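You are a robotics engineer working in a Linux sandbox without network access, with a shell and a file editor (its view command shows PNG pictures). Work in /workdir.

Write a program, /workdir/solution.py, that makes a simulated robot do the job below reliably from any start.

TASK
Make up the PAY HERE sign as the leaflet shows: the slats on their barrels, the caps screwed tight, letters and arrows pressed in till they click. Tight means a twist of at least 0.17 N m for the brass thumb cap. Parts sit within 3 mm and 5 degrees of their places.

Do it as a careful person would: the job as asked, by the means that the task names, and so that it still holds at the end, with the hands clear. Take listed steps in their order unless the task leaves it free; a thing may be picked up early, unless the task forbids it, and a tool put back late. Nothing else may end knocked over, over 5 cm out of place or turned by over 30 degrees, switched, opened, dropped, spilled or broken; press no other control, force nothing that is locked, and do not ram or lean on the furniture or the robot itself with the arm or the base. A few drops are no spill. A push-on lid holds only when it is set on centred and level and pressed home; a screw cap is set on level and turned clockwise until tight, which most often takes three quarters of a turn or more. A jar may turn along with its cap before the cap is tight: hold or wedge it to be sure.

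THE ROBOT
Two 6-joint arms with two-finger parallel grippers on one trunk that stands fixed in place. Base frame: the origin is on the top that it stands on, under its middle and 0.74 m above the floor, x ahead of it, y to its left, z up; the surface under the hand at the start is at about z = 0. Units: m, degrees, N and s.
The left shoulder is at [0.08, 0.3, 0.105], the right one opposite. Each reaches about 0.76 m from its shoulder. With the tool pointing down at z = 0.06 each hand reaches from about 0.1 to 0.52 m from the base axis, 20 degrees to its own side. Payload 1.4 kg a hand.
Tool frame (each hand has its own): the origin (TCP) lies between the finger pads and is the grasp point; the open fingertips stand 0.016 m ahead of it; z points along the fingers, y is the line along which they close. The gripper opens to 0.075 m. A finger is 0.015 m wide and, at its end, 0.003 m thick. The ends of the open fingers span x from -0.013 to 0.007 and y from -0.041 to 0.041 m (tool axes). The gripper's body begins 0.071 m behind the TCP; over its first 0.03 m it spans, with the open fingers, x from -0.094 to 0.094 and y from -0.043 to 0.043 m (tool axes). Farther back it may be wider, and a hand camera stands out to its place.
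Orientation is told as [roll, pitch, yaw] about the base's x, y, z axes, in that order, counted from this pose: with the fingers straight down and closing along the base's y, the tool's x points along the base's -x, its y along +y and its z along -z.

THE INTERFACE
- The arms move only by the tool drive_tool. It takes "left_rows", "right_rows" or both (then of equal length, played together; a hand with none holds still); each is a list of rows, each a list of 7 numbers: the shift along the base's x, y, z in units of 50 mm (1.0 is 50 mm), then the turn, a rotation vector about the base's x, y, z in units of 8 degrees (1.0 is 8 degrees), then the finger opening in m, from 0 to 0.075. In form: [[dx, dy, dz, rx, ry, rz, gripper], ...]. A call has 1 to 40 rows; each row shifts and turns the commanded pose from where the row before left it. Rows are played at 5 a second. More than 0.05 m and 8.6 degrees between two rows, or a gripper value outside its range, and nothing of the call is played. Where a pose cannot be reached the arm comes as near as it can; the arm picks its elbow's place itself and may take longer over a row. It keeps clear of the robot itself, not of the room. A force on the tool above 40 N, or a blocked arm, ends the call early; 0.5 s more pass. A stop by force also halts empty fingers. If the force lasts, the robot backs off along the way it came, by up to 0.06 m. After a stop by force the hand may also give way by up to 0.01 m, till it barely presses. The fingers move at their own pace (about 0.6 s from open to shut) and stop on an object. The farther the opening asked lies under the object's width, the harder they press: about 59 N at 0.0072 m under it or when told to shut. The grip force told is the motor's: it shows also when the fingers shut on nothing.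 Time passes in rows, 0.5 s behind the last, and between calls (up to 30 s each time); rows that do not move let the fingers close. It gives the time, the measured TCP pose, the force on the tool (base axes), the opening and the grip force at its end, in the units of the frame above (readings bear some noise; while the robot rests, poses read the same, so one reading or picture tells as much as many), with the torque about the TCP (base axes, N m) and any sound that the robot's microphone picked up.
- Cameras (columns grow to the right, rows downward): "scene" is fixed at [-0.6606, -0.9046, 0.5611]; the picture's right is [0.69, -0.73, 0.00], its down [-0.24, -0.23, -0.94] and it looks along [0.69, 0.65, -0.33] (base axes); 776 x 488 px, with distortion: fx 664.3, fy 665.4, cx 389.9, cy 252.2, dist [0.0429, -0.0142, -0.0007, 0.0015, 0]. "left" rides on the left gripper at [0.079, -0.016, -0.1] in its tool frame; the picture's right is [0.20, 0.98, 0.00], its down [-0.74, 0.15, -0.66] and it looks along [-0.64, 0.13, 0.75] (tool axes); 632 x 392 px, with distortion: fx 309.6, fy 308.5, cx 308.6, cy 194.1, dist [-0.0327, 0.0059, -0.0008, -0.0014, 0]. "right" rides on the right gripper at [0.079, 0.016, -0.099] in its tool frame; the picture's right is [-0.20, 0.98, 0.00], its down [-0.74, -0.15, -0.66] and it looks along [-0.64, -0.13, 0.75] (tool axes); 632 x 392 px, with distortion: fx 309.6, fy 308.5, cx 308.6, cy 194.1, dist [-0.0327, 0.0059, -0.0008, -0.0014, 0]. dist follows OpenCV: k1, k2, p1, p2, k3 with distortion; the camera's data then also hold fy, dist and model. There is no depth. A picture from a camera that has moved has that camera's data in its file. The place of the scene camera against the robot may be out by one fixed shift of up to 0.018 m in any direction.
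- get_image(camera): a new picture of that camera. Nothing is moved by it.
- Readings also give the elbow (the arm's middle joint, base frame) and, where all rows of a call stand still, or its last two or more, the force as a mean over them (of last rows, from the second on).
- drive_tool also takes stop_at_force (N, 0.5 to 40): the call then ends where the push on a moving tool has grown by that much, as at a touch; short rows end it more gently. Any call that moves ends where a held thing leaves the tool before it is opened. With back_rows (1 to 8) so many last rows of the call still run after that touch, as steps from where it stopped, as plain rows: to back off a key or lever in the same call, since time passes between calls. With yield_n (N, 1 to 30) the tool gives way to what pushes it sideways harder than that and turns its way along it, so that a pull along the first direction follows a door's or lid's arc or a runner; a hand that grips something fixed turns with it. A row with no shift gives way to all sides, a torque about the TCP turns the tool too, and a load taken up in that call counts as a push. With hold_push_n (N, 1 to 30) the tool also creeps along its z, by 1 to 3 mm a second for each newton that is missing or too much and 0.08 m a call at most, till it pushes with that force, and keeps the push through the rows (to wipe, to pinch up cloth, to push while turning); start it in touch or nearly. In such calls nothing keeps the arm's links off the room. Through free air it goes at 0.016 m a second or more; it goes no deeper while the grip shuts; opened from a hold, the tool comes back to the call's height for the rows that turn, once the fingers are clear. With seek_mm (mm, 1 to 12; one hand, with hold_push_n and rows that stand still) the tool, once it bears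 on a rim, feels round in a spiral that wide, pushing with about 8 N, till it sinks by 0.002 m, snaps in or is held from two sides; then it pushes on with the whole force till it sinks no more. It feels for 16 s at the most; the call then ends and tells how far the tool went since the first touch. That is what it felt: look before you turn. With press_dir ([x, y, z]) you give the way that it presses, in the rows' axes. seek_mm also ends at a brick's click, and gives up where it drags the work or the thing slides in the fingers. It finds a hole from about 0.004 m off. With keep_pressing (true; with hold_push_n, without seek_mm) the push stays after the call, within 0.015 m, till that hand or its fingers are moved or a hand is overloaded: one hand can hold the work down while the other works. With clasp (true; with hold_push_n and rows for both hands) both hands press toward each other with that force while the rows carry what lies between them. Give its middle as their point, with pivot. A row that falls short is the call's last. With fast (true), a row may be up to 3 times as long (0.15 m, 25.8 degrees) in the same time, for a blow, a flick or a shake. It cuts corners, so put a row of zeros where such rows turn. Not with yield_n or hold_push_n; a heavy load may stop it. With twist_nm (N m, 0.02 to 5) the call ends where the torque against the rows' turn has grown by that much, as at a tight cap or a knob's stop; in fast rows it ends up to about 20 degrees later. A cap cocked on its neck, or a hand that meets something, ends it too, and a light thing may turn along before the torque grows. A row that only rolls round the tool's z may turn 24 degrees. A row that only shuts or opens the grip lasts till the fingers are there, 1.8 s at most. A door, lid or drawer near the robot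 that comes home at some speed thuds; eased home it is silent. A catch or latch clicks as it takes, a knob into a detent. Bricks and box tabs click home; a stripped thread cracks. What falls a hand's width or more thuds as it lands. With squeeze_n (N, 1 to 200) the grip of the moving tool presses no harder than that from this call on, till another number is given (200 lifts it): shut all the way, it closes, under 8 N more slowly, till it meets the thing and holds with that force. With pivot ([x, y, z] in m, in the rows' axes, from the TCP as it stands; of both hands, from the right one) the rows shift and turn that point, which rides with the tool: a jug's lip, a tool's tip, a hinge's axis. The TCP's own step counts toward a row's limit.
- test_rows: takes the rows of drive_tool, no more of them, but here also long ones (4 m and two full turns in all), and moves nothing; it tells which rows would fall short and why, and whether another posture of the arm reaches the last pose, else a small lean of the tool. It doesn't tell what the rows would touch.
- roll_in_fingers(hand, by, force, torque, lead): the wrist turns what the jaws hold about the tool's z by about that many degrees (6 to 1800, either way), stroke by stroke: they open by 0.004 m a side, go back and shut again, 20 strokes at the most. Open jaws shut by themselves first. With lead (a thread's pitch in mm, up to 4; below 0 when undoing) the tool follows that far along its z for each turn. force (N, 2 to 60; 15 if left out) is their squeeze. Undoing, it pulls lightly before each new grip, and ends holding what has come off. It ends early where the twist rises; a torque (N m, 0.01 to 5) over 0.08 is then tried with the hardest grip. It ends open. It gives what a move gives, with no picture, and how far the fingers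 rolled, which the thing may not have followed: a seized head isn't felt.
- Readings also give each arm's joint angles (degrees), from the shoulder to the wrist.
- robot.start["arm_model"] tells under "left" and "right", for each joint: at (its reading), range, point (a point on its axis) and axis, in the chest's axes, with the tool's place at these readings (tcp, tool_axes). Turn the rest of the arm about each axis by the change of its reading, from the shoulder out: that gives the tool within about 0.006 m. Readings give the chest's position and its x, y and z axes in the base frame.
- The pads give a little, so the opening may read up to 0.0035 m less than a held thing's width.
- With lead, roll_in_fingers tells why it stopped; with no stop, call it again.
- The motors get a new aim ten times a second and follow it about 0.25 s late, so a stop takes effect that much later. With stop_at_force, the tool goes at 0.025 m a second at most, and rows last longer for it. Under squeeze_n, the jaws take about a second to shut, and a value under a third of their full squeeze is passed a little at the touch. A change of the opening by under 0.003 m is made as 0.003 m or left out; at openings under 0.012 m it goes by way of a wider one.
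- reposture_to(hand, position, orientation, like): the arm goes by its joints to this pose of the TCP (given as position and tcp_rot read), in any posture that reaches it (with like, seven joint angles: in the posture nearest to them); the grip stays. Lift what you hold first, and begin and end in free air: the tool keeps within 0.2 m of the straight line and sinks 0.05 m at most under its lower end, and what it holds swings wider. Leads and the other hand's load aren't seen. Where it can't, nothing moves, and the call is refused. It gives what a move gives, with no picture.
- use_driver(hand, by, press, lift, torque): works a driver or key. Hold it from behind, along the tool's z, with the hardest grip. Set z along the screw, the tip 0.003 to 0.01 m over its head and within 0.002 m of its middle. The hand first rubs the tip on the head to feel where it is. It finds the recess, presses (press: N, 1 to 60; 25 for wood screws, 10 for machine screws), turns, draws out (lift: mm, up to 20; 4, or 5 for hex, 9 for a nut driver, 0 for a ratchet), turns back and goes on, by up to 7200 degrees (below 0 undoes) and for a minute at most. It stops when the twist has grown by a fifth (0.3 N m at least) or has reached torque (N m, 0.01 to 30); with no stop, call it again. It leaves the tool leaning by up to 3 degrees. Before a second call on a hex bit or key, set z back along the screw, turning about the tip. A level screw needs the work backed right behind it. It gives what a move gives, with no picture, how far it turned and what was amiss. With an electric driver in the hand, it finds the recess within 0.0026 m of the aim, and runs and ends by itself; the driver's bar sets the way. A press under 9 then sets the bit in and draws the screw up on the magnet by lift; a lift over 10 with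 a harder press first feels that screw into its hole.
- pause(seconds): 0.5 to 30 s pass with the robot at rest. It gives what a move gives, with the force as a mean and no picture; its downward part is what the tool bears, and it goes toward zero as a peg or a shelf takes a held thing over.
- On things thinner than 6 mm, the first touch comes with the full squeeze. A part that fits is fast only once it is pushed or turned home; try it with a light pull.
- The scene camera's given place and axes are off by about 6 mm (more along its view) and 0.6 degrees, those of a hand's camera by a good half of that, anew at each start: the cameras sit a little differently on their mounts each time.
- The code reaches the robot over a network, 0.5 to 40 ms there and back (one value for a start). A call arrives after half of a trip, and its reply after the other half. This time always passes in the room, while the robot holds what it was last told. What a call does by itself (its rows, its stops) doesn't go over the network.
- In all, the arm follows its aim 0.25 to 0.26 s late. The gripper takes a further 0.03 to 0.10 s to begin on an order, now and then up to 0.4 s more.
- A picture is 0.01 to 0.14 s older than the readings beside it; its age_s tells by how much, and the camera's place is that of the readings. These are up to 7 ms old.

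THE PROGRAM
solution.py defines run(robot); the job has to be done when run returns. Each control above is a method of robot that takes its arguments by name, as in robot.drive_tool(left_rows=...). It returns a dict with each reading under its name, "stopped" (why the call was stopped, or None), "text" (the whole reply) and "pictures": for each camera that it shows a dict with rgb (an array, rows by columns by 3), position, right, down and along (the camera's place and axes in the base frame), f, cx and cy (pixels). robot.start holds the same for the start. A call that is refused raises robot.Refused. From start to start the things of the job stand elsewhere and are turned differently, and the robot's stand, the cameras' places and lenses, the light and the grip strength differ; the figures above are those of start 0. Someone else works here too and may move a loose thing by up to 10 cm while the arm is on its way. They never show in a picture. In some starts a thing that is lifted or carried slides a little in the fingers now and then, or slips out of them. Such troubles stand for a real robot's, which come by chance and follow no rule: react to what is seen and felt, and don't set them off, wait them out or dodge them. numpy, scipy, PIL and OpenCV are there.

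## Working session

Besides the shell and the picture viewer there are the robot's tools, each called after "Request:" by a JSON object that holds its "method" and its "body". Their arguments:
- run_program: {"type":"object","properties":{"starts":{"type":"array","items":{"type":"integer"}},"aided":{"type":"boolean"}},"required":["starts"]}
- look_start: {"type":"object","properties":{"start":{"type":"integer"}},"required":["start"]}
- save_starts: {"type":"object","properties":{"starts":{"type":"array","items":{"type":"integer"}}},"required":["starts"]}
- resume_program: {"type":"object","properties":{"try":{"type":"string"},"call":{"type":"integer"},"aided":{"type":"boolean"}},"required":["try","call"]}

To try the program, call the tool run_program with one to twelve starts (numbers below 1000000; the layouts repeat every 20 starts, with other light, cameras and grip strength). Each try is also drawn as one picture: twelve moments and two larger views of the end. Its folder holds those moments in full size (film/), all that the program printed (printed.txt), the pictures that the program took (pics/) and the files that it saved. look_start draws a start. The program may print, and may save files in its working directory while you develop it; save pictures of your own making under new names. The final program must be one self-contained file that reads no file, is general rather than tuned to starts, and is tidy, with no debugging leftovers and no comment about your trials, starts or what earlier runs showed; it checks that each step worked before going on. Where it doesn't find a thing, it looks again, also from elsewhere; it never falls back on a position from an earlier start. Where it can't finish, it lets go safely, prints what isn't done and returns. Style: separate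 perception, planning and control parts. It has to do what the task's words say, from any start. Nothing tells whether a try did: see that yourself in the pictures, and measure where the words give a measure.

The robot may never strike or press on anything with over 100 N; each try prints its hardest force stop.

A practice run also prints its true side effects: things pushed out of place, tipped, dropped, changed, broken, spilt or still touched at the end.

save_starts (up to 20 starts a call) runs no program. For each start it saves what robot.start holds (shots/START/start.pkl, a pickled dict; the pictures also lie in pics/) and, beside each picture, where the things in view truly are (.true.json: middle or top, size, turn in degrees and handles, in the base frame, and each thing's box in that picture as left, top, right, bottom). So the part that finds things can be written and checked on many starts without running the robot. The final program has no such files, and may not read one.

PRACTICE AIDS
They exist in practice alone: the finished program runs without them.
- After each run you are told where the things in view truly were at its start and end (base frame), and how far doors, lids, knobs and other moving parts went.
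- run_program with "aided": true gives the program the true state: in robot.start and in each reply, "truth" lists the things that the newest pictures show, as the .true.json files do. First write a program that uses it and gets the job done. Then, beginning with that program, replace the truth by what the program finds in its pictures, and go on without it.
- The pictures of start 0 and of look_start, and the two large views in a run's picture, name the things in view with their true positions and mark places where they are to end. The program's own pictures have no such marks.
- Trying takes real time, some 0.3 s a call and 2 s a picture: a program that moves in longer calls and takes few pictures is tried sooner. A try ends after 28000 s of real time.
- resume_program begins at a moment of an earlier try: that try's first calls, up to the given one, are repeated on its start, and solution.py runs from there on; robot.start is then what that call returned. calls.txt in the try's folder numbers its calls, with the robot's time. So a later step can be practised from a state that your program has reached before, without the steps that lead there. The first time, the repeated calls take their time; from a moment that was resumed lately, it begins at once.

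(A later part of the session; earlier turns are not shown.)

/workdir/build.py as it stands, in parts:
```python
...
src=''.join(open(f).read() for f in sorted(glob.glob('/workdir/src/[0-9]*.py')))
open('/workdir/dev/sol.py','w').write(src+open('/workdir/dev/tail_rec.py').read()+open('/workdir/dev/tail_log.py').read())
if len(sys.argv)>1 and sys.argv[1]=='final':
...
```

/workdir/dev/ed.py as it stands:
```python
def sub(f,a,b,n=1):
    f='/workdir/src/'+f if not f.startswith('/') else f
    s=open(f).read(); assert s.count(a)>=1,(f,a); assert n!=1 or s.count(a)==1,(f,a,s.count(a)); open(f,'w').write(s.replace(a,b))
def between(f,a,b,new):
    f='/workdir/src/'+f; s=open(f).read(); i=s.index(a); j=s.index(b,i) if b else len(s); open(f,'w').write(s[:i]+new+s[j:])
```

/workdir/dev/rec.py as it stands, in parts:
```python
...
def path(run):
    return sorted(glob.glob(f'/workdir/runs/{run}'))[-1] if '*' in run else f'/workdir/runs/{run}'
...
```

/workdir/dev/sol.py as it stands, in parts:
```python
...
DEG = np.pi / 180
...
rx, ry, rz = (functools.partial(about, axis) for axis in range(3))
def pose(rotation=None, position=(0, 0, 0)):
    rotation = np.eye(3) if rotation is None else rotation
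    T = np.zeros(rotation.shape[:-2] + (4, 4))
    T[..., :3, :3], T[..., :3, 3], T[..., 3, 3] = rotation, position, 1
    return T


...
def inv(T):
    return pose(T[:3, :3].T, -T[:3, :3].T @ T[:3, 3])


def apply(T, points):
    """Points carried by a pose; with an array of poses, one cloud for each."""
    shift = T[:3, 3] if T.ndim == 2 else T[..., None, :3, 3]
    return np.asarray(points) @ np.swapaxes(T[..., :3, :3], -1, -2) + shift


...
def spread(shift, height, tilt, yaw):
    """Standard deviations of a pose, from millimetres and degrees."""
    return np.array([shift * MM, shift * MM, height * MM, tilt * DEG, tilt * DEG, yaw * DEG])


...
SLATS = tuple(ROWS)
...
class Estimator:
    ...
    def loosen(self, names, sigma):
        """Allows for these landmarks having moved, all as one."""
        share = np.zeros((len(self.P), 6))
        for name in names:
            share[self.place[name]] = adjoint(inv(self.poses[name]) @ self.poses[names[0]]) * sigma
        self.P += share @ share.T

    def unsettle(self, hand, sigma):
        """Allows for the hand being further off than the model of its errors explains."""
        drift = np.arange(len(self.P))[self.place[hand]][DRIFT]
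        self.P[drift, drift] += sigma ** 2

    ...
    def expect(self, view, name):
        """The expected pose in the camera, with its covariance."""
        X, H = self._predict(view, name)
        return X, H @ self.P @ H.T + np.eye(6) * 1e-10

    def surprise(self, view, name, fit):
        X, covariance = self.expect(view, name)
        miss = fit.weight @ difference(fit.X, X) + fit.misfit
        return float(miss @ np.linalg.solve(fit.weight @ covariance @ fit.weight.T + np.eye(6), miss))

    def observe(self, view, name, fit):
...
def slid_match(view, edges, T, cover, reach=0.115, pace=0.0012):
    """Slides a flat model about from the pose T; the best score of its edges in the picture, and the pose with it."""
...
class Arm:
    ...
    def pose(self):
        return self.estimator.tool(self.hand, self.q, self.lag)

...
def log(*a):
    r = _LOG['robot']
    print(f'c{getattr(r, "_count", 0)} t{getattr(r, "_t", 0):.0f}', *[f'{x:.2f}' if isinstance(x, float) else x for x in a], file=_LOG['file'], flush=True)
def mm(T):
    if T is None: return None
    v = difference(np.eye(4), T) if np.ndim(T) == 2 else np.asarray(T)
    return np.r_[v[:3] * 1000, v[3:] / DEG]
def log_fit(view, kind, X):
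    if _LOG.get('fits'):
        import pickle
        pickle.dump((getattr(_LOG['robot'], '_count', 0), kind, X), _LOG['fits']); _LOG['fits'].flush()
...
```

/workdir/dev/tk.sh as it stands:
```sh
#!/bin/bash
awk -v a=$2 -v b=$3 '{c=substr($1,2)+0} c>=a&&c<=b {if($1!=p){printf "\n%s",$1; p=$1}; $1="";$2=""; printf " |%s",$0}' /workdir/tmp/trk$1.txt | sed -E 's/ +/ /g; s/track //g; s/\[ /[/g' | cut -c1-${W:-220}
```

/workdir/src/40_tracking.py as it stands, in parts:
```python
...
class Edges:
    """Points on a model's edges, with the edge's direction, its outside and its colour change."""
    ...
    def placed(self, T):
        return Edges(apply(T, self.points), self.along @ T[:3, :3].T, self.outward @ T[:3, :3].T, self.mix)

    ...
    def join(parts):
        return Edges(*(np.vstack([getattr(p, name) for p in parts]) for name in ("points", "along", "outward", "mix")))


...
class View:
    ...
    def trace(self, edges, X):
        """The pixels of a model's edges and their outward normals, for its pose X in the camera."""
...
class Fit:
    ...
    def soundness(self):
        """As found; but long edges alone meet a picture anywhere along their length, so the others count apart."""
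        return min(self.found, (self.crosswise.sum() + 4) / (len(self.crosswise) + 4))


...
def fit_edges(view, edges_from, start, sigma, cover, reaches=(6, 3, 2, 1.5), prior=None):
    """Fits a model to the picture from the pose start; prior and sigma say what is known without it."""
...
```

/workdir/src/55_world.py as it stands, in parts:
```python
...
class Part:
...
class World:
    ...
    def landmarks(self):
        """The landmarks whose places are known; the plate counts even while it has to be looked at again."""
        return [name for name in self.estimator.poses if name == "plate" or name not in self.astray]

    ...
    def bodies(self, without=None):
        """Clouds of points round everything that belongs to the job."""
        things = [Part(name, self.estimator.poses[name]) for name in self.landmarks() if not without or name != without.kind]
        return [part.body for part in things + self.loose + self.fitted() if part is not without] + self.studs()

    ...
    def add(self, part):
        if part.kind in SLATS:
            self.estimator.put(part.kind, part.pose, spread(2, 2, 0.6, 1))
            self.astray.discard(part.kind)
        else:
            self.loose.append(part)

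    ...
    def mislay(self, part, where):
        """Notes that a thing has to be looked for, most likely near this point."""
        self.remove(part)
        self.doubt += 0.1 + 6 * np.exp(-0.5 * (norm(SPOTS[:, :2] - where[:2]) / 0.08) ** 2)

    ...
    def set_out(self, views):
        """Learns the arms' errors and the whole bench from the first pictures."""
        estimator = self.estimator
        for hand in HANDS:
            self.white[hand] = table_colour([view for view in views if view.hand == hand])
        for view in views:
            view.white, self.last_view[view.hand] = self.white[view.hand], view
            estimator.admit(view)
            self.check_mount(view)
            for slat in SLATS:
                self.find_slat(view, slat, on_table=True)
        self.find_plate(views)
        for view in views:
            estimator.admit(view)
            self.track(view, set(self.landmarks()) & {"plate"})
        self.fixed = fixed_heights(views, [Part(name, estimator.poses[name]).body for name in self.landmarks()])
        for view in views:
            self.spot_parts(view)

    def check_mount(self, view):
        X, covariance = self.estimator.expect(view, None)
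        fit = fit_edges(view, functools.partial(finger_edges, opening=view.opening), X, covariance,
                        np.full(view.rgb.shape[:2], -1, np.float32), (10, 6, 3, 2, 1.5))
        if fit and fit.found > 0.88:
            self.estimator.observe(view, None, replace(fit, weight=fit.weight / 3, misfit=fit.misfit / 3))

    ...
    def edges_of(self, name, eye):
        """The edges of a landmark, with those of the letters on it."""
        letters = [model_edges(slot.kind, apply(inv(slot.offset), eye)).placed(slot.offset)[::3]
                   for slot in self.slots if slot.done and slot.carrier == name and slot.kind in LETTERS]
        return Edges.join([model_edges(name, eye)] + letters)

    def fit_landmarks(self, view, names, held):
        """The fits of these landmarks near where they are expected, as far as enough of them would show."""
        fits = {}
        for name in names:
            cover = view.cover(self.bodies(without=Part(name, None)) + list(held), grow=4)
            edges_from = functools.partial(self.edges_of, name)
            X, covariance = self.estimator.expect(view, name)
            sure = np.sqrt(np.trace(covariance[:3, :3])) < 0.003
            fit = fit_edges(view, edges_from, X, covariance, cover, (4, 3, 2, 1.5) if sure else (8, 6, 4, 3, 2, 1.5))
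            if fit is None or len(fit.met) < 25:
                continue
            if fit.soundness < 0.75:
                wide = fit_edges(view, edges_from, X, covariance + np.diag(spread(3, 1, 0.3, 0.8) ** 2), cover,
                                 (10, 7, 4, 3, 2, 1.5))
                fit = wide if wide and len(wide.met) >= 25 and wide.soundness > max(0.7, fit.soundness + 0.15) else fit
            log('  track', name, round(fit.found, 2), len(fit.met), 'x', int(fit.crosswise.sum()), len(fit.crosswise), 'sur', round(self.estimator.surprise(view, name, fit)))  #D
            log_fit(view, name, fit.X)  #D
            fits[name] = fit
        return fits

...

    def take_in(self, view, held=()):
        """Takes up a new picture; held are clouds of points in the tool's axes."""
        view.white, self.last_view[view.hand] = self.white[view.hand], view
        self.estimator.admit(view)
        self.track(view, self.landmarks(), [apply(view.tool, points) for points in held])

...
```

View /workdir/tmp/a.png

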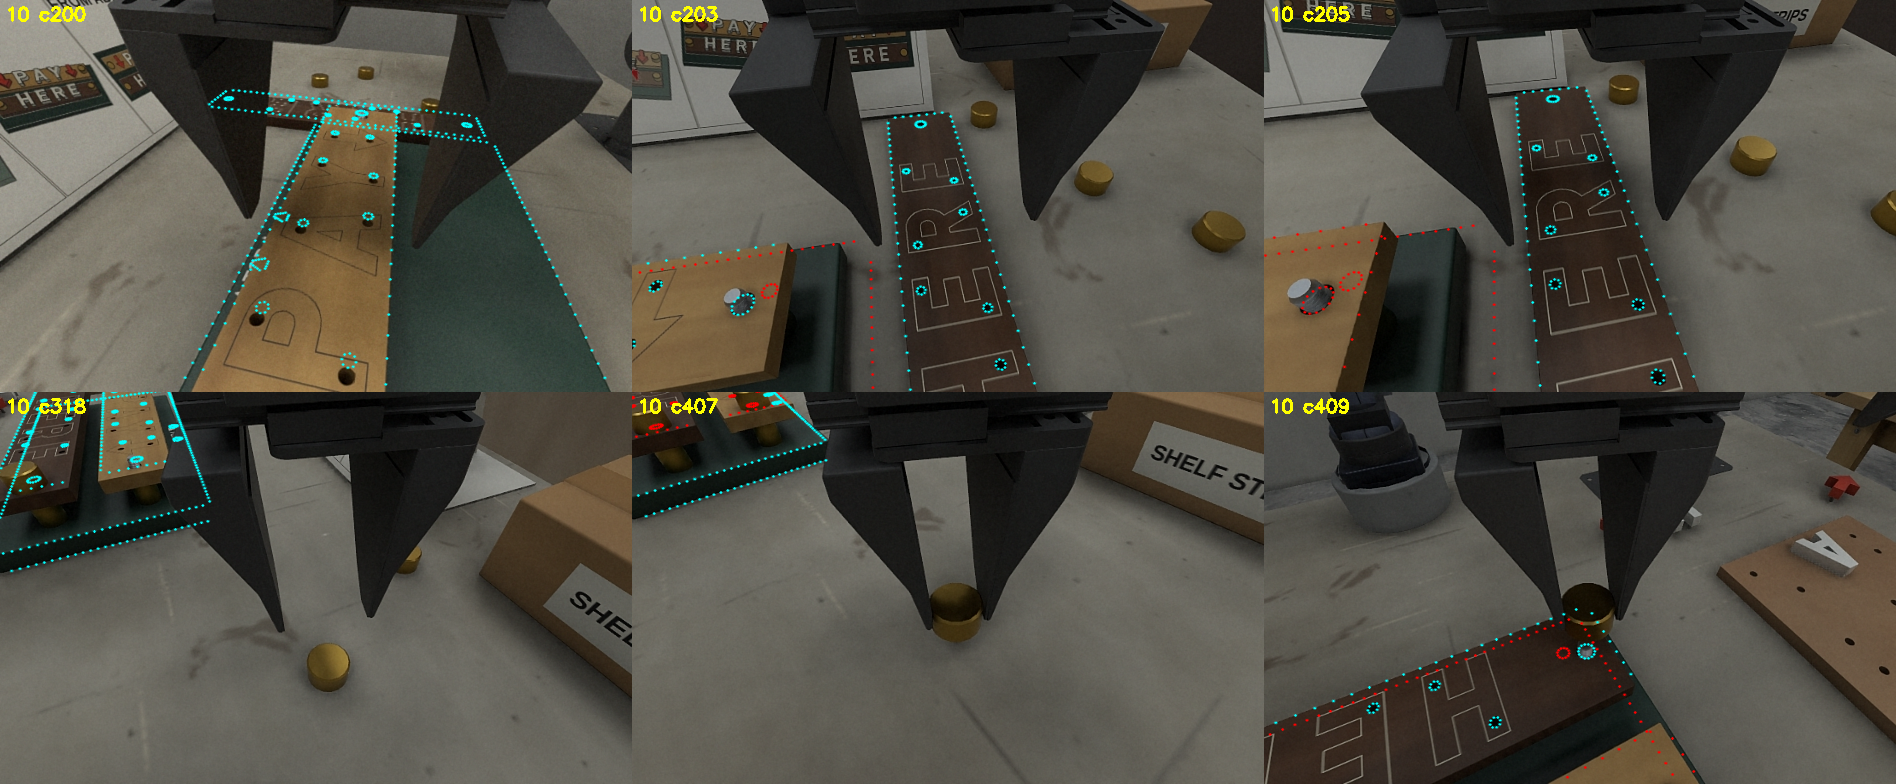

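```bash
cd /workdir/dev && cat > /tmp/e3.py <<'E'
import sys; sys.path.insert(0,'/workdir/dev')
from ed import *
between('55_world.py','''    def fit_landmarks(self''','''    def take_in(self''','''    def fit_landmark(self, view, name, held):
        """A landmark's fit near where it is expected; None if too little of it would show."""
        cover = view.cover(self.bodies(without=Part(name, None)) + list(held), grow=4)
        edges_from = functools.partial(self.edges_of, name)
        X, covariance = self.estimator.expect(view, name)
        sure = np.sqrt(np.trace(covariance[:3, :3])) < 0.003
        fit = fit_edges(view, edges_from, X, covariance, cover, (4, 3, 2, 1.5) if sure else (8, 6, 4, 3, 2, 1.5))
        if fit and fit.soundness < 0.75 and name in SLATS:
            wide = fit_edges(view, edges_from, X, covariance + np.diag(spread(3, 1, 0.3, 0.8) ** 2), cover,
                             (10, 7, 4, 3, 2, 1.5))
            fit = wide if wide and wide.soundness > 0.8 and wide.crosswise.sum() > 20 else fit
        fit and log('  track', name, round(fit.found, 2), len(fit.met), 'x', int(fit.crosswise.sum()), len(fit.crosswise), 'sur', round(self.estimator.surprise(view, name, fit)))  #D
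        fit and log_fit(view, name, fit.X)  #D
        return fit if fit and len(fit.met) >= 25 else None

    def follow(self, view, names, held):
        """Learns from the landmarks where they and the hand are. Tells whether the sign is where it was expected,
        or None if the picture leaves that open.

        The plate's dark, parallel edges are easily mistaken for one another, so only a slat may bring a surprise."""
        estimator, sign = self.estimator, self.sign()
        pinned = missed = 0
        for name in sorted(names, key=lambda name: (name == "plate", name)):
            fit = self.fit_landmark(view, name, held)
            if fit is None:
                continue
            if name in SLATS and fit.soundness > 0.75 and fit.crosswise.sum() > 20:
                for _ in range(6):
                    if estimator.surprise(view, name, fit) > 30:
                        estimator.loosen(sign if name in sign else [name], spread(1.2, 0.1, 0.05, 0.3))
                        estimator.unsettle(view.hand, spread(0.8, 0.8, 0.25, 0.25))
            if fit.soundness > 0.6 and estimator.surprise(view, name, fit) < 45:
                estimator.observe(view, name, fit)
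                self.seen.add(name)
                pinned += fit.crosswise.sum() * (name in sign)
            else:
                missed += len(fit.met) * (name in sign)
        return True if pinned >= 12 and pinned > missed / 4 else False if missed >= 45 else None

    def find_sign(self, view, held):
        """Looks for the sign round where it was, and moves it to where the picture shows it beyond doubt."""
        estimator, sign = self.estimator, self.sign()
        poses, covariance = dict(estimator.poses), estimator.P.copy()
        edges = Edges.join([self.edges_of(name, np.array([0, 0, 1.0])).placed(inv(poses["plate"]) @ poses[name]) for name in sign])
        for yaws in ((0,), (-4.5, -3, -1.5, 1.5, 3, 4.5)):
            score, T = max((slid_match(view, edges, poses["plate"] @ pose(rz(yaw * DEG)), view.cover(held)) for yaw in yaws),
                           key=lambda match: match[0])
            log('  slid', round(score), mm(inv(poses["plate"]) @ T))  #D
            if score < 15:
                break
            estimator.poses.update({name: T @ inv(poses["plate"]) @ poses[name] for name in sign})
            estimator.loosen(sign, spread(3, 0, 0, 1))
            fits = [fit for name in sign[1:] or sign if (fit := self.fit_landmark(view, name, held))]
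            if (fits and min(fit.soundness for fit in fits) > 0.7 and sum(fit.crosswise.sum() for fit in fits) > 20
                    and sum(fit.met.sum() - fit.crosswise.sum() for fit in fits) > 20):
                return self.follow(view, sign, held)
            estimator.poses, estimator.P = dict(poses), covariance.copy()
        return False

    def track(self, view, held):
        """Follows the landmarks, and looks for the sign if it is not where it was."""
        self.seen = set()
        shows = self.follow(view, self.landmarks(), held)
        if "plate" not in self.estimator.poses or shows is None and "plate" not in self.astray:
            return
        if shows or self.find_sign(view, held):
            self.astray.discard("plate")
        elif "plate" not in self.astray:
            self.mislay(Part("plate", None), self.estimator.poses["plate"][:3, 3])

''')
sub('55_world.py','''self.track(view, self.landmarks(), [apply(view.tool, points) for points in held])''','''self.track(view, [apply(view.tool, points) for points in held])''')
sub('55_world.py','''self.track(view, set(self.landmarks()) & {"plate"})''','''self.follow(view, set(self.landmarks()) & {"plate"}, ())''')
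E
python3 /tmp/e3.py && cd .. && python3 build.py && cd dev && (timeout 560 python3 t11.py "[13,10,14,18,16]" > ../tmp/o1.txt 2>&1 &  timeout 560 python3 t11.py "[19,15,12,11,17]" > ../tmp/o2.txt 2>&1; wait; cat ../tmp/o1.txt ../tmp/o2.txt; cat ../tmp/s2.txt)
```

```text
13 178 views 28s offset [ 4.8  -2.66] p50/95/max [0.7  1.68 3.63] >5mm at [] astray [103, 113, 188, 484, 607, 709, 711]
10 245 views 61s offset [-0.49  6.22] p50/95/max [ 1.35  2.8  90.74] >5mm at [648, 650, 658] astray [200, 331, 335, 341, 345, 347, 412, 418, 650, 658, 712, 718, 813]
14 43 views 6s offset [10.59 -0.66] p50/95/max [0.04 0.24 0.31] >5mm at [] astray [139, 144]
18 49 views 10s offset [5.24 1.84] p50/95/max [0.02 0.34 0.46] >5mm at [] astray [150, 155, 158, 160, 170, 210]
16 166 views 24s offset [10.94 -1.08] p50/95/max [  0.61   5.67 168.5 ] >5mm at [776, 778, 788, 806, 808, 817, 903] astray [365, 375]
19 305 views 46s offset [6.99 1.63] p50/95/max [0.9  2.   2.41] >5mm at [] astray [65, 462, 793, 798, 800, 809, 875, 909, 911, 919, 1030, 1040]
15 268 views 68s offset [ 3.25 -1.86] p50/95/max [ 2.19  3.59 13.2 ] >5mm at [858] astray [121, 527, 531, 858, 964, 966, 968, 970, 973, 975, 977, 979, 981, 1001, 1004, 1007, 1009, 1016, 1018, 1021]
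12 199 views 25s offset [-2.74 -0.39] p50/95/max [1.63 2.59 2.83] >5mm at [] astray [134, 173, 178, 769]
numpy/_core/fromnumeric.py:3860: RuntimeWarning: Mean of empty slice.
  return _methods._mean(a, axis=axis, dtype=dtype,
numpy/_core/_methods.py:144: RuntimeWarning: invalid value encountered in scalar divide
  ret = ret.dtype.type(ret / rcount)
Traceback (most recent call last):
  File "/workdir/dev/t11.py", line 37, in <module>
    print(s,len(rows),'views',f'{sum(r[4] for r in rows):.0f}s','offset',mid,'p50/95/max',np.percentile(d,[50,95,100]),'>5mm at',[c for c,x in zip(cs,d) if x>5][:14],'astray',[r[0] for r in rows if r[2]][:20],flush=True)
                                                                                                                                               ~~~^^^^^^
TypeError: 'numpy.float64' object is not iterable
014_start19 1389 end 350s
014_start15 1167 end 214s
014_start12 983 end 127s
```

```bash
cd /workdir/dev && for x in "13 103" "13 113" "13 188" "13 484" "13 607" "13 709" "10 200" "10 331" "10 412" "10 712" "10 813" "14 139" "18 150" "18 170" "16 365" "19 65" "19 462" "19 793" "19 875" "19 909" "15 121" "15 527" "12 134" "12 173" "12 769"; do set -- $x; echo -n "$1 "; W=230 ./tk.sh $1 $2 $2 | tr -d '\n'; echo; done; ./tk.sh 10 645 665; ./tk.sh 16 770 822
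```

```text
13 c103 | walnut 0.92 39 x 17 19 sur 4 | plate 0.66 62 x 15 29 sur 10 | slid 18 [1.2 1.2 -0. 0. 0. 0. ] | plate 0.71 63 x 19 30 sur 6 | slid 16 [-20.69 4.92 0. 0. -0. 3. ] | plate 0.28 58 x 9 29 sur 14
13 c113 | walnut 1.00 37 x 17 17 sur 11 | plate 0.73 66 x 15 30 sur 13 | slid 19 [-20.4 6. 0. 0. 0. 0. ] | plate 0.30 56 x 5 26 sur 2 | slid 18 [-19.04 6.5 0. 0. 0. -1.5 ] | plate 0.27 60 x 4 28 sur 2
13 c188 | oak 0.98 112 x 43 45 sur 0 | walnut 0.95 57 x 20 23 sur 21 | plate 0.95 66 x 0 3 sur 4 | slid 56 [1.2 1.2 -0. 0. 0. 0. ] | plate 0.95 65 x 0 3 sur 5 | slid 42 [-1.17 1.23 0. 0. 0. -1.5 ] | plate 0.95 66 x 0 3 sur 6
13 c484 | oak 0.03 33 x 1 18 sur 6 | walnut 0.07 27 x 0 7 sur 0 | plate 0.04 54 x 2 21 sur 7 | slid 45 [4.8 -12. -0. 0. 0. 0. ] | oak 1.00 32 x 17 17 sur 8 | walnut 0.96 26 x 8 9 sur 10 | oak 1.00 32 x 17 17 sur 8 | walnut 0.92 26 x 
13 c607 | oak 1.00 43 x 19 19 sur 2 | plate 0.99 80 x 20 20 sur 46 | slid 19 [-50.4 12. 0. 0. 0. 0. ] | oak 0.25 59 x 2 27 sur 1 | slid 19 [-32.67 9.95 0. 0. -0. 1.5 ] | oak 0.25 60 x 9 31 sur 5
13 c709 | plate 1.00 77 x 56 56 sur 47 | slid 21 [-22.8 10.8 0. 0. 0. 0. ] | slid 21 [-22.64 6.59 0. -0. 0. -1.5 ]
10 c200 | oak 0.92 119 x 42 50 sur 1 | walnut 0.88 43 x 16 18 sur 34 | plate 0.95 66 x 0 3 sur 10 | slid 47 [82.8 0. 0. 0. 0. 0. ] | plate 0.69 97 x 3 27 sur 10 | slid 41 [102. 1.47 0. -0. -0. 1.5 ] | plate 0.66 101 x 5 30 sur 14
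10 c331 | oak 1.00 27 x 4 4 sur 2 | walnut 1.00 23 x 11 11 sur 6 | plate 1.00 96 x 48 48 sur 59 | slid 98 [0. 1.2 0. 0. 0. 0. ] | oak 1.00 27 x 4 4 sur 0 | walnut 1.00 23 x 11 11 sur 1 | slid 77 [4.86 2.27 0. 0. 0. -1.5 ] | oak 0.93 
10 c412 | oak 1.00 12 x 4 4 sur 1 | walnut 1.00 27 x 7 7 sur 3 | plate 0.99 82 x 8 8 sur 80 | slid 35 [-1.2 -16.8 0. 0. 0. 0. ] | oak 0.32 25 x 5 11 sur 3 | walnut 0.37 41 x 1 15 sur 11 | slid 32 [0.76 -16.83 0. 0. 0. -1.5 ] | oak 1.
10 c712 | plate 1.00 53 x 0 0 sur 60 | slid 17 [6. -21.6 0. 0. 0. 0. ] | slid 17 [4.16 -21.5 0. -0. 0. 1.5 ] | walnut 0.42 24 x 3 12 sur 10
10 c813 | oak 0.32 25 x 2 9 sur 19 | walnut 0.46 28 x 1 13 sur 35 | plate 0.11 37 x 1 6 sur 2 | slid 51 [4.8 3.6 0. 0. 0. 0. ] | oak 0.74 38 x 12 18 sur 24 | walnut 0.90 29 x 12 14 sur 25 | oak 0.74 38 x 12 18 sur 24 | walnut 0.97 29
14 c139 | oak 1.00 23 x 13 13 sur 6 | plate 0.89 61 x 0 7 sur 48 | slid 2 [-69.6 -86.4 0. 0. 0. 0. ]
18 c150 | oak 0.96 28 x 9 9 sur 11 | walnut 1.00 16 x 11 11 sur 12 | plate 0.86 64 x 0 9 sur 6 | slid 11 [79.2 -25.2 -0. 0. 0. 0. ]
18 c170 | walnut 0.88 16 x 11 12 sur 22 | slid 8 [80.4 -50.4 -0. 0. 0. 0. ]
16 c365 | oak 1.00 20 x 8 8 sur 3 | plate 0.87 63 x 8 16 sur 33 | slid 28 [1.2 13.2 0. 0. 0. 0. ] | oak 0.31 36 x 3 17 sur 17 | slid 27 [-0.79 15.63 0. 0. 0. -1.5 ] | oak 0.31 35 x 3 17 sur 22
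19 c65 | oak 1.00 56 x 29 29 sur 4 | plate 0.88 80 x 10 20 sur 19 | slid 15 [-58.8 8.4 -0. 0. 0. 0. ] | plate 0.44 62 x 3 10 sur 61 | slid 15 [-56.63 8.12 0. -0. -0. 1.5 ]
19 c462 | oak 0.43 14 x 5 11 sur 7 | plate 0.82 49 x 6 15 sur 23 | slid 1 [75.6 90. 0. 0. 0. 0. ]
19 c793 | oak 0.34 58 x 7 37 sur 22 | walnut 0.92 13 x 1 2 sur 4 | slid 38 [1.2 -3.6 0. 0. 0. 0. ] | oak 0.34 59 x 6 37 sur 4 | slid 42 [2.3 -3.66 0. 0. 0. -1.5 ] | oak 0.48 60 x 12 38 sur 25
19 c875 | walnut 0.30 46 x 7 17 sur 29 | plate 0.62 24 x 0 0 sur 3 | slid 37 [4.8 -4.8 0. 0. 0. 0. ] | walnut 1.00 51 x 19 19 sur 67 | slid 30 [4.7 -3.72 0. 0. -0. -1.5 ] | walnut 0.98 49 x 18 18 sur 70
19 c909 | plate 0.98 54 x 47 48 sur 80 | slid 2 [-52.8 -16.8 -0. 0. 0. 0. ]
15 c121 | oak 0.76 34 x 13 19 sur 16 | walnut 0.98 62 x 34 34 sur 21 | plate 0.83 81 x 13 27 sur 11 | slid 12 [20.4 -12. -0. 0. 0. 0. ]
15 c527 | oak 0.97 36 x 12 13 sur 4 | walnut 1.00 12 x 7 7 sur 120 | plate 0.70 53 x 11 26 sur 261 | slid 50 [0. 0. 0. 0. 0. 0.] | oak 0.97 36 x 12 13 sur 0 | walnut 1.00 12 x 7 7 sur 0 | slid 51 [-0.06 2.4 0. 0. 0. 1.5 ] | oak 0.97 
12 c134 | oak 0.78 63 x 18 29 sur 13 | walnut 0.97 72 x 40 40 sur 20 | plate 0.81 88 x 17 34 sur 26 | slid 15 [19.2 -13.2 0. 0. 0. 0. ]
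12 c173 | oak 0.69 13 x 5 8 sur 18 | walnut 0.97 78 x 34 35 sur 7 | plate 0.85 72 x 53 64 sur 81 | slid 16 [22.8 31.2 0. 0. 0. 0. ] | plate 0.36 53 x 19 53 sur 36 | slid 16 [23.42 23.39 -0. -0. -0. -1.5 ] | plate 0.47 55 x 26 55 sur 
12 c769 | oak 0.97 40 x 20 21 sur 64 | walnut 0.61 36 x 1 12 sur 8 | slid 69 [1.2 -0. 0. 0. 0. 0. ] | oak 0.97 39 x 18 19 sur 64 | walnut 0.86 36 x 10 12 sur 20 | oak 0.97 39 x 18 19 sur 64 | walnut 0.86 36 x 10 12 sur 20

c648 | plate 0.11 37 x 3 34 sur 5
c650 | plate 0.18 45 x 6 40 sur 5 | slid 11 [-112.8 18. -0. 0. 0. 0. ]
c658 | plate 0.06 32 x 2 32 sur 2 | slid 9 [-112.8 19.2 -0. 0. 0. 0. ]
c660 | oak 0.16 70 x 7 29 sur 7 | walnut 0.12 65 x 2 32 sur 3 | plate 0.26 31 x 7 10 sur 8 | slid 55 [-87.6 20.4 -0. 0. 0. 0. ] | oak 1.00 38 x 19 19 sur 4 | walnut 0.93 28 x 11 12 sur 7 | oak 1.00 38 x 19 19 sur 4 | wal
c663 | oak 0.97 38 x 13 14 sur 1 | walnut 0.90 72 x 27 30 sur 3 | plate 1.00 62 x 4 4 sur 89

c790 | oak 0.86 98 x 47 57 sur 92 | walnut 0.94 83 x 39 42 sur 34 | plate 1.00 17 x 0 0 sur 3
c794 | oak 0.86 86 x 36 43 sur 4 | walnut 0.90 83 x 36 42 sur 13 | plate 1.00 18 x 0 0 sur 14
c796 | oak 0.87 85 x 35 42 sur 2 | walnut 0.94 83 x 38 42 sur 12 | plate 1.00 17 x 0 0 sur 10
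c802 | oak 0.89 82 x 35 39 sur 30 | walnut 0.85 78 x 29 39 sur 22
c806 | plate 0.41 34 x 0 20 sur 11
c808 | plate 0.48 33 x 1 18 sur 8
c817 | plate 0.45 31 x 0 17 sur 9
c819 | oak 0.53 59 x 3 19 sur 31 | walnut 0.45 62 x 6 30 sur 43 | plate 0.79 34 x 3 9 sur 34 | slid 75 [-20.4 2.4 -0. 0. 0. 0. ] | oak 1.00 56 x 21 21 sur 4 | walnut 0.98 57 x 27 27 sur 6 | oak 1.00 56 x 21 21 sur 4 | wa
c822 | oak 1.00 67 x 30 30 sur 4 | walnut 0.92 62 x 23 26 sur 16 | plate 0.80 71 x 9 9 sur 123
```

```bash
cd /workdir/dev && cat > /tmp/e4.py <<'E'
import sys; sys.path.insert(0,'/workdir/dev')
from ed import *
sub('40_tracking.py','(self.crosswise.sum() + 4) / (len(self.crosswise) + 4))','''(self.crosswise.sum() + 8) / (len(self.crosswise) + 8))

    def weakened(self, factor):
        return replace(self, weight=self.weight / factor, misfit=self.misfit / factor)''')
sub('55_world.py','replace(fit, weight=fit.weight / 3, misfit=fit.misfit / 3)','fit.weakened(3)')
sub('55_world.py','''            fit = wide if wide and wide.soundness > 0.8 and wide.crosswise.sum() > 20 else fit
''','''            fit = wide if wide and wide.soundness > 0.8 and wide.crosswise.sum() > 14 else fit
        if fit and name == "plate":
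            fit = fit.weakened(1.7)
''')
sub('55_world.py','fit.soundness > 0.75 and fit.crosswise.sum() > 20:','fit.soundness > 0.75 and fit.crosswise.sum() > 14:')
sub('55_world.py','''            else:
                missed += len(fit.met) * (name in sign)
''','''            elif fit.soundness < 0.48:
                missed += len(fit.met) * (name in sign)
''')
sub('55_world.py','''sum(fit.crosswise.sum() for fit in fits) > 20
                    and sum(fit.met.sum() - fit.crosswise.sum() for fit in fits) > 20):
                return self.follow(view, sign, held)
''','''sum(fit.crosswise.sum() for fit in fits) > 16
                    and sum(fit.met.sum() - fit.crosswise.sum() for fit in fits) > 16):
                self.follow(view, sign, held)
                return True
''')
E
python3 /tmp/e4.py && cd .. && python3 build.py && cd dev && (timeout 560 python3 t11.py "[13,10,14,18,16]" > ../tmp/o1.txt 2>&1 &  timeout 560 python3 t11.py "[19,15,12,11]" > ../tmp/o2.txt 2>&1; wait; cat ../tmp/o1.txt ../tmp/o2.txt; cat ../tmp/s2.txt)
```

```text
13 178 views 20s offset [ 5.24 -2.58] p50/95/max [0.98 1.64 3.46] >5mm at [] astray []
10 245 views 35s offset [-0.3   6.18] p50/95/max [ 1.32  2.49 90.41] >5mm at [648, 650, 658] astray [650, 658]
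14 43 views 5s offset [10.14 -0.74] p50/95/max [0.02 0.18 0.24] >5mm at [] astray [144]
18 49 views 7s offset [4.97 1.88] p50/95/max [0.02 0.26 0.35] >5mm at [] astray [150, 155, 158, 160, 170]
16 166 views 22s offset [11.34 -1.18] p50/95/max [  0.66   5.56 168.62] >5mm at [776, 778, 788, 806, 808, 817, 903] astray []
19 305 views 41s offset [7.15 1.59] p50/95/max [1.32 2.42 2.91] >5mm at [] astray [793, 798, 800, 809]
15 268 views 54s offset [ 3.34 -2.13] p50/95/max [ 2.51  4.7  13.76] >5mm at [858] astray [79, 81, 90, 858, 964, 966, 968, 970, 973, 975, 977, 979, 981, 1018, 1021, 1028, 1030, 1032, 1040, 1044]
12 199 views 17s offset [-3.26 -0.71] p50/95/max [1.23 1.92 2.35] >5mm at [] astray []
11 237 views 14s offset [-7.9  -0.41] p50/95/max [1.51 2.16 2.37] >5mm at [] astray []
014_start19 1389 end 350s
014_start15 1167 end 214s
014_start12 983 end 127s
014_start11 937 end 280s
014_start17 702 ValueError('cannot convert float NaN to integer') 124s
```

```bash
cd /workdir && wc -l src/*.py && cat src/70_arms.py
```

```text
   150 src/10_geometry.py
    89 src/20_parts.py
    79 src/30_arm.py
   363 src/40_tracking.py
   134 src/45_estimator.py
   355 src/50_finding.py
   373 src/55_world.py
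   317 src/60_planning.py
   121 src/70_arms.py
   186 src/80_skills.py
   164 src/85_fitting.py
    77 src/90_job.py
  2408 total
# =====================================================================
# Control: moving an arm
# =====================================================================

ROW_SHIFT, ROW_TURN = 0.05, 8 * DEG


class Setback(Exception):
    """A step did not work; the bench has to be looked at again."""


class Arm:
    """One arm. Poses given to it and told by it are true ones, as the estimator has them."""

    def __init__(self, robot, hand, estimator):
        self.robot, self.hand, self.estimator = robot, hand, estimator
        self.lag, self.q = 0.0, None
        self.note(robot.start)
        self.origin = self.read   # what the tool would read if nothing held it back
        self.asked_opening = min(self.opening, MAX_OPENING)
        self.clicked = False

    def note(self, reply):
        roll, pitch, yaw = np.array(reply[f"{self.hand}_tcp_rot"]) * DEG
        self.read = pose(rz(yaw) @ ry(pitch) @ rx(roll) @ DOWN, reply[f"{self.hand}_position"])
        self.opening = reply[f"{self.hand}_width"]
        self.force = np.array(reply[f"{self.hand}_ft_force"])
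        self.moment = np.array(reply[f"{self.hand}_moment"])
        self.follow(inverse(self.hand, self.read))
        return reply

    def follow(self, q):
        """Keeps track of the side of its play that the base joint is on."""
        if self.q is not None:
            self.lag = float(np.clip(self.lag + (q[0] - self.q[0]) / USUAL_PLAY, -1, 1))
        self.q = q

    @property
    def pose(self):
        return self.estimator.tool(self.hand, self.q, self.lag)

    def picture(self):
        view = View(self.hand, self.robot.get_image(camera=self.hand)["pictures"][self.hand], self.opening, self.lag)
        self.q = view.q
        return view

    def drive(self, path, opening=None, hold=0, pushing=False, **options):
        """Plays a list of poses, given as they will read, and tells why it was stopped, if it was.

        The soft arm rests a little off its command. In free air the next move makes up for that; when it is
        pushing against something, it does not."""
        if opening is not None:
            self.asked_opening = float(np.clip(opening, 0, MAX_OPENING))
        rows, last = [], self.origin
        for T in path:
            shift, rotation = T[:3, 3] - last[:3, 3], turn_vector(T[:3, :3] @ last[:3, :3].T)
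            count = int(max(norm(shift) / ROW_SHIFT, norm(rotation) / ROW_TURN) * 1.02) + 1
            rows += [[*map(float, np.r_[shift / ROW_SHIFT, rotation / ROW_TURN] / count), self.asked_opening]] * count
            last = T
        rows += [[0, 0, 0, 0, 0, 0, self.asked_opening]] * hold
        for first in range(0, len(rows), 40):
            reply = self.note(self.robot.drive_tool(**{f"{self.hand}_rows": rows[first:first + 40]}, **options))
            self.clicked |= "snap" in reply.get("heard", "")
            stopped = reply["stopped"] or ("out of reach" if "out of reach" in reply["text"] else None)
            log('    SAID', said(reply)) if said(reply) else None  #D
            if stopped:
                break
        self.origin = last if pushing and not stopped else self.read
        if stopped and "left the tool" in stopped:
            raise Setback("the part slipped out of the fingers")
        return stopped

    def swing(self, *goals, opening=None, pace=0.04):
        """Goes through joint readings, each leg a straight line in the joints' space."""
        path, start = [], self.q
        for goal in goals:
            probes = [forward(self.hand, q) for q in np.linspace(start, goal, 9)]
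            steps = np.array([difference(a, b) for a, b in zip(probes, probes[1:])])
            count = int(8 * max(norm(steps[:, :3]).max() / pace, norm(steps[:, 3:]).max() / ROW_TURN * 1.05)) + 1
            path += [forward(self.hand, q) for q in np.linspace(start, goal, count + 1)[1:]]
            start = goal
        return self.drive(path, opening, hold=1)

    def reading_for(self, T):
        """The pose that the tool will read when it truly has the pose T, as far as the joints allow."""
        q = self.estimator.joints(self.hand, T, self.lag)
        if not np.all(np.isfinite(q)):
            return self.read
        lag = np.clip(self.lag + (q[0] - self.q[0]) / (2 * USUAL_PLAY), -1, 1)
        q = self.estimator.joints(self.hand, T, lag)
        return forward(self.hand, np.clip(q, *self.estimator.limits(self.hand)))

    def go(self, *goals, pace=0.015, opening=None, hold=1, **options):
        """Goes through these poses in straight lines, by at most pace a row."""
        path, start = [], self.pose @ inv(self.read) @ self.origin
        for goal in goals:
            way = difference(start, goal)
            count = int(max(norm(way[:3]) / pace, norm(way[3:]) / (7 * DEG))) + 1
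            path += [self.reading_for(blend(start, goal, k / count)) for k in range(1, count + 1)]
            start = goal
        return self.drive(path, opening, hold, **options)

    def settle(self, T, within=0.0008, tries=3):
        """Makes up for what the last move fell short of the pose T, unless something holds the tool back."""
        for _ in range(tries):
            before = self.pose
            miss = difference(before, T)
            if norm(miss[:3]) < within and norm(miss[3:]) < 1.0 * DEG or self.go(T):
                break
            if norm(miss[:3]) > 0.003 and norm((self.pose - before)[:3, 3]) < 0.25 * norm(miss[:3]):
                self.origin = moved(self.read, 2 * (T - self.pose)[:3, 3])
                raise Setback("something is in the way")

    def press(self, force, rows):
        """Creeps straight down till the tool pushes with this force."""
        self.drive([], hold=rows, hold_push_n=force, press_dir=[0, 0, -1])

    def grip(self, opening):
        self.drive([], opening, hold=1, pushing=self.origin is not self.read)
```

```bash
cd /workdir && cat src/80_skills.py
```

```text
# =====================================================================
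# Control: looking, travelling, taking and setting down
# =====================================================================

@dataclass(eq=False)
class Hold:
    """A part in the fingers, and the slot that it is meant for."""
    arm: Arm
    part: Part
    slot: Slot
    grasp: Grasp
    inside: np.ndarray   # the part in the tool's axes
    anchor: np.ndarray   # the same, as it was when it last came to rest between the pads
    threaded: bool = False

    @property
    def pose(self):
        return self.arm.pose @ self.inside

    @property
    def gripped(self):
        return self.arm.opening > min(0.6 * self.grasp.width, 0.015)

    def tool_for(self, T):
        return T @ inv(self.inside)


class Handler:
    """Moves one arm at a time, with the other one parked."""

    def __init__(self, robot):
        self.world = World()
        self.planner = Planner(self.world)
        self.arms = {hand: Arm(robot, hand, self.world.estimator) for hand in HANDS}
        self.arm, self.hold = self.arms["left"], None
        self.attempt = None   # the tool pose that is being tried

    # ----- travelling

    def use(self, hand):
        if hand != self.arm.hand:
            self.park()
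            self.arm = self.arms[hand]
        return self.arm

    def park(self):
        if norm(self.arm.q - mirrored(self.arm.hand, PARKED)) > 5 * DEG:
            self.travel(mirrored(self.arm.hand, PARKED))

    def travel(self, goal, opening=None):
        """Goes through free air to a pose or to joint readings."""
        arm, hold = self.arm, self.hold
        q = goal if goal.ndim == 1 else inverse(arm.hand, arm.reading_for(goal))
        load = apply(hold.inside, skin(hold.part.kind)) if hold else ()
        way = self.planner.route(arm.hand, arm.q, q, max(arm.opening, opening or 0), load)
        if arm.swing(*way, opening=opening) and np.abs(arm.q - q).max() > 6 * DEG:
            raise Setback("the way was blocked")

    def rise(self, height):
        """Draws the hand straight up at first, as far as the arm allows, and then clear."""
        arm = self.arm
        straight = [raised(arm.pose, z) for z in (0.005, 0.01, 0.015) if self.planner.slack(arm.hand, raised(arm.pose, z)) > 0]
        arm.go(*straight[-1:], self.planner.reachable_above(arm.hand, arm.pose, height, arm.opening), pace=0.008)

    # ----- looking

    def look(self):
        view = self.arm.picture()
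        self.world.take_in(view, [apply(self.hold.inside, corners(self.hold.part.kind))] if self.hold else [])
        return view

    def survey(self):
        views = []
        for hand, arm in self.arms.items():
            arm.swing(mirrored(hand, PARKED), opening=0)
        for hand, arm in self.arms.items():
            for q in SURVEY:
                arm.swing(mirrored(hand, q))
                views.append(arm.picture())
            arm.swing(mirrored(hand, PARKED))
        self.world.set_out(views)

    def search(self):
        """Looks from one place after another while something is missing and may yet be found."""
        world, views = self.world, []
        while world.missing() and (lookout := self.planner.next_lookout(self.arm.hand)):
            log('SEARCH', world.missing(), lookout[0], lookout[1] / DEG, 'doubt', world.doubt.sum())  #D
            self.use(lookout[0])
            self.travel(lookout[1], opening=0.01)
            views.append(self.look())
            for slat in world.astray & set(SLATS):
                world.find_slat(views[-1], slat)
            if "plate" in world.astray:
                world.find_plate(views)
            world.spot_parts(views[-1])

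    def relocate(self, part):
        if not self.world.find_again(self.look(), part):
            raise Setback(f"the {part.kind} is not where it was")

    def feel(self):
        """Measures how the part sits in the fingers, and where the hand is."""
        hold = self.hold
        view = self.look()
        found = hold.gripped and in_fingers(view, hold.part.kind, hold.inside, hold.anchor, hold.grasp.square)
        if not found:
            raise Setback(f"the {hold.part.kind} does not sit in the fingers as it should")
        log('  feel', hold.part.kind, mm(difference(PAD_MIDDLE, found[0] @ inv(hold.inside) @ PAD_MIDDLE)), 'SLID' if found[1] else '', 'w', self.arm.opening * 1000)  #D
        log_fit(view, hold.part.kind, inv(view.mount) @ found[0])  #D
        hold.inside, slid = found
        if slid:
            hold.anchor = hold.inside

    # ----- taking and setting down

    def pinch(self, part, slot, grasp):
        """Comes down round a part and shuts the fingers on it."""
        arm, self.attempt = self.arm, part.pose @ grasp.offset
        self.travel(self.planner.reachable_above(arm.hand, self.attempt, 0.05, grasp.opening), grasp.opening)
        self.relocate(part)
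        arm.go(raised(part.pose @ grasp.offset, 0.019))
        self.relocate(part)
        goal = part.pose @ grasp.offset
        arm.settle(raised(goal, 0.016))
        arm.go(goal, pace=0.006)
        arm.settle(goal)
        log('  at grasp', mm(difference(goal, arm.pose)), 'F', arm.force)  #D
        if norm(difference(goal, arm.pose)[:3]) > 0.004:
            raise Setback(f"the fingers did not get round the {part.kind}")
        miss = difference(arm.pose, goal)[:3]
        arm.grip(0)
        log('  gripped', arm.opening * 1000, 'of', grasp.width * 1000, mm(difference(goal, arm.pose)), 'F', arm.force)  #D
        if not -0.005 < arm.opening - grasp.width < (0.003 if grasp.square else 0.01):
            raise Setback(f"the {part.kind} is not in the fingers")
        inside = moved(inv(grasp.settled), miss * (1, 0, 1))
        self.world.remove(part)
        self.hold = Hold(arm, part, slot, grasp, inside, inside)

    def lift(self):
        self.arm.go(raised(self.arm.pose, LIFT), pace=0.008)
        self.feel()

    def release(self, T):
        """Lets go of the part, which should then have the pose T, and draws the hand back."""
        hold, self.hold = self.hold, None
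        hold.part.pose, hold.part.quality = T, 0.9
        self.world.add(hold.part)
        self.arm.grip(hold.grasp.opening)
        self.rise(0.045 if hold.part.kind == "barrel" else 0.035)

    def set_down(self):
        """Puts the part where it can best be taken for its slot."""
        arm, hold, kind = self.arm, self.hold, self.hold.part.kind
        place = self.planner.resting_place(arm.hand, hold.part, replace(hold.grasp, offset=inv(hold.inside)), hold.slot)
        log('  set down at', mm(place))  #D
        self.attempt = hold.tool_for(place)
        self.travel(hold.tool_for(raised(place, LIFT)))
        with contextlib.suppress(Setback):
            self.feel()
        if not hold.gripped:
            raise Setback(f"the {kind} slipped out of the fingers")
        arm.go(hold.tool_for(raised(place, 0.004)), pace=0.006)
        arm.settle(hold.tool_for(raised(place, 0.004)), 0.0015)
        arm.go(hold.tool_for(raised(place, -0.003)), pace=0.003, pushing=True)
        log('  down', mm(difference(place, hold.pose)), 'F', arm.force)  #D
        self.release(self.world.rests(kind, *hold.pose[:2, 3], yaw_of(hold.pose))[0])
        self.relocate(hold.part)

    def recover(self):
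        """Gets the hand empty and into free air after a setback."""
        hold = self.hold
        if self.attempt is not None and (not hold or hold.gripped):
            self.planner.failures.append((self.arm.hand, self.attempt))
        self.attempt = None
        if hold and not hold.gripped:
            self.world.mislay(hold.part, hold.pose[:3, 3])
            self.hold = None
        elif hold and hold.threaded:
            return self.release(hold.part.pose)
        if not self.hold:
            self.arm.grip(max(self.arm.asked_opening, self.arm.opening + 0.012))
        self.rise(0.045)
        if self.hold:
            self.set_down()
```

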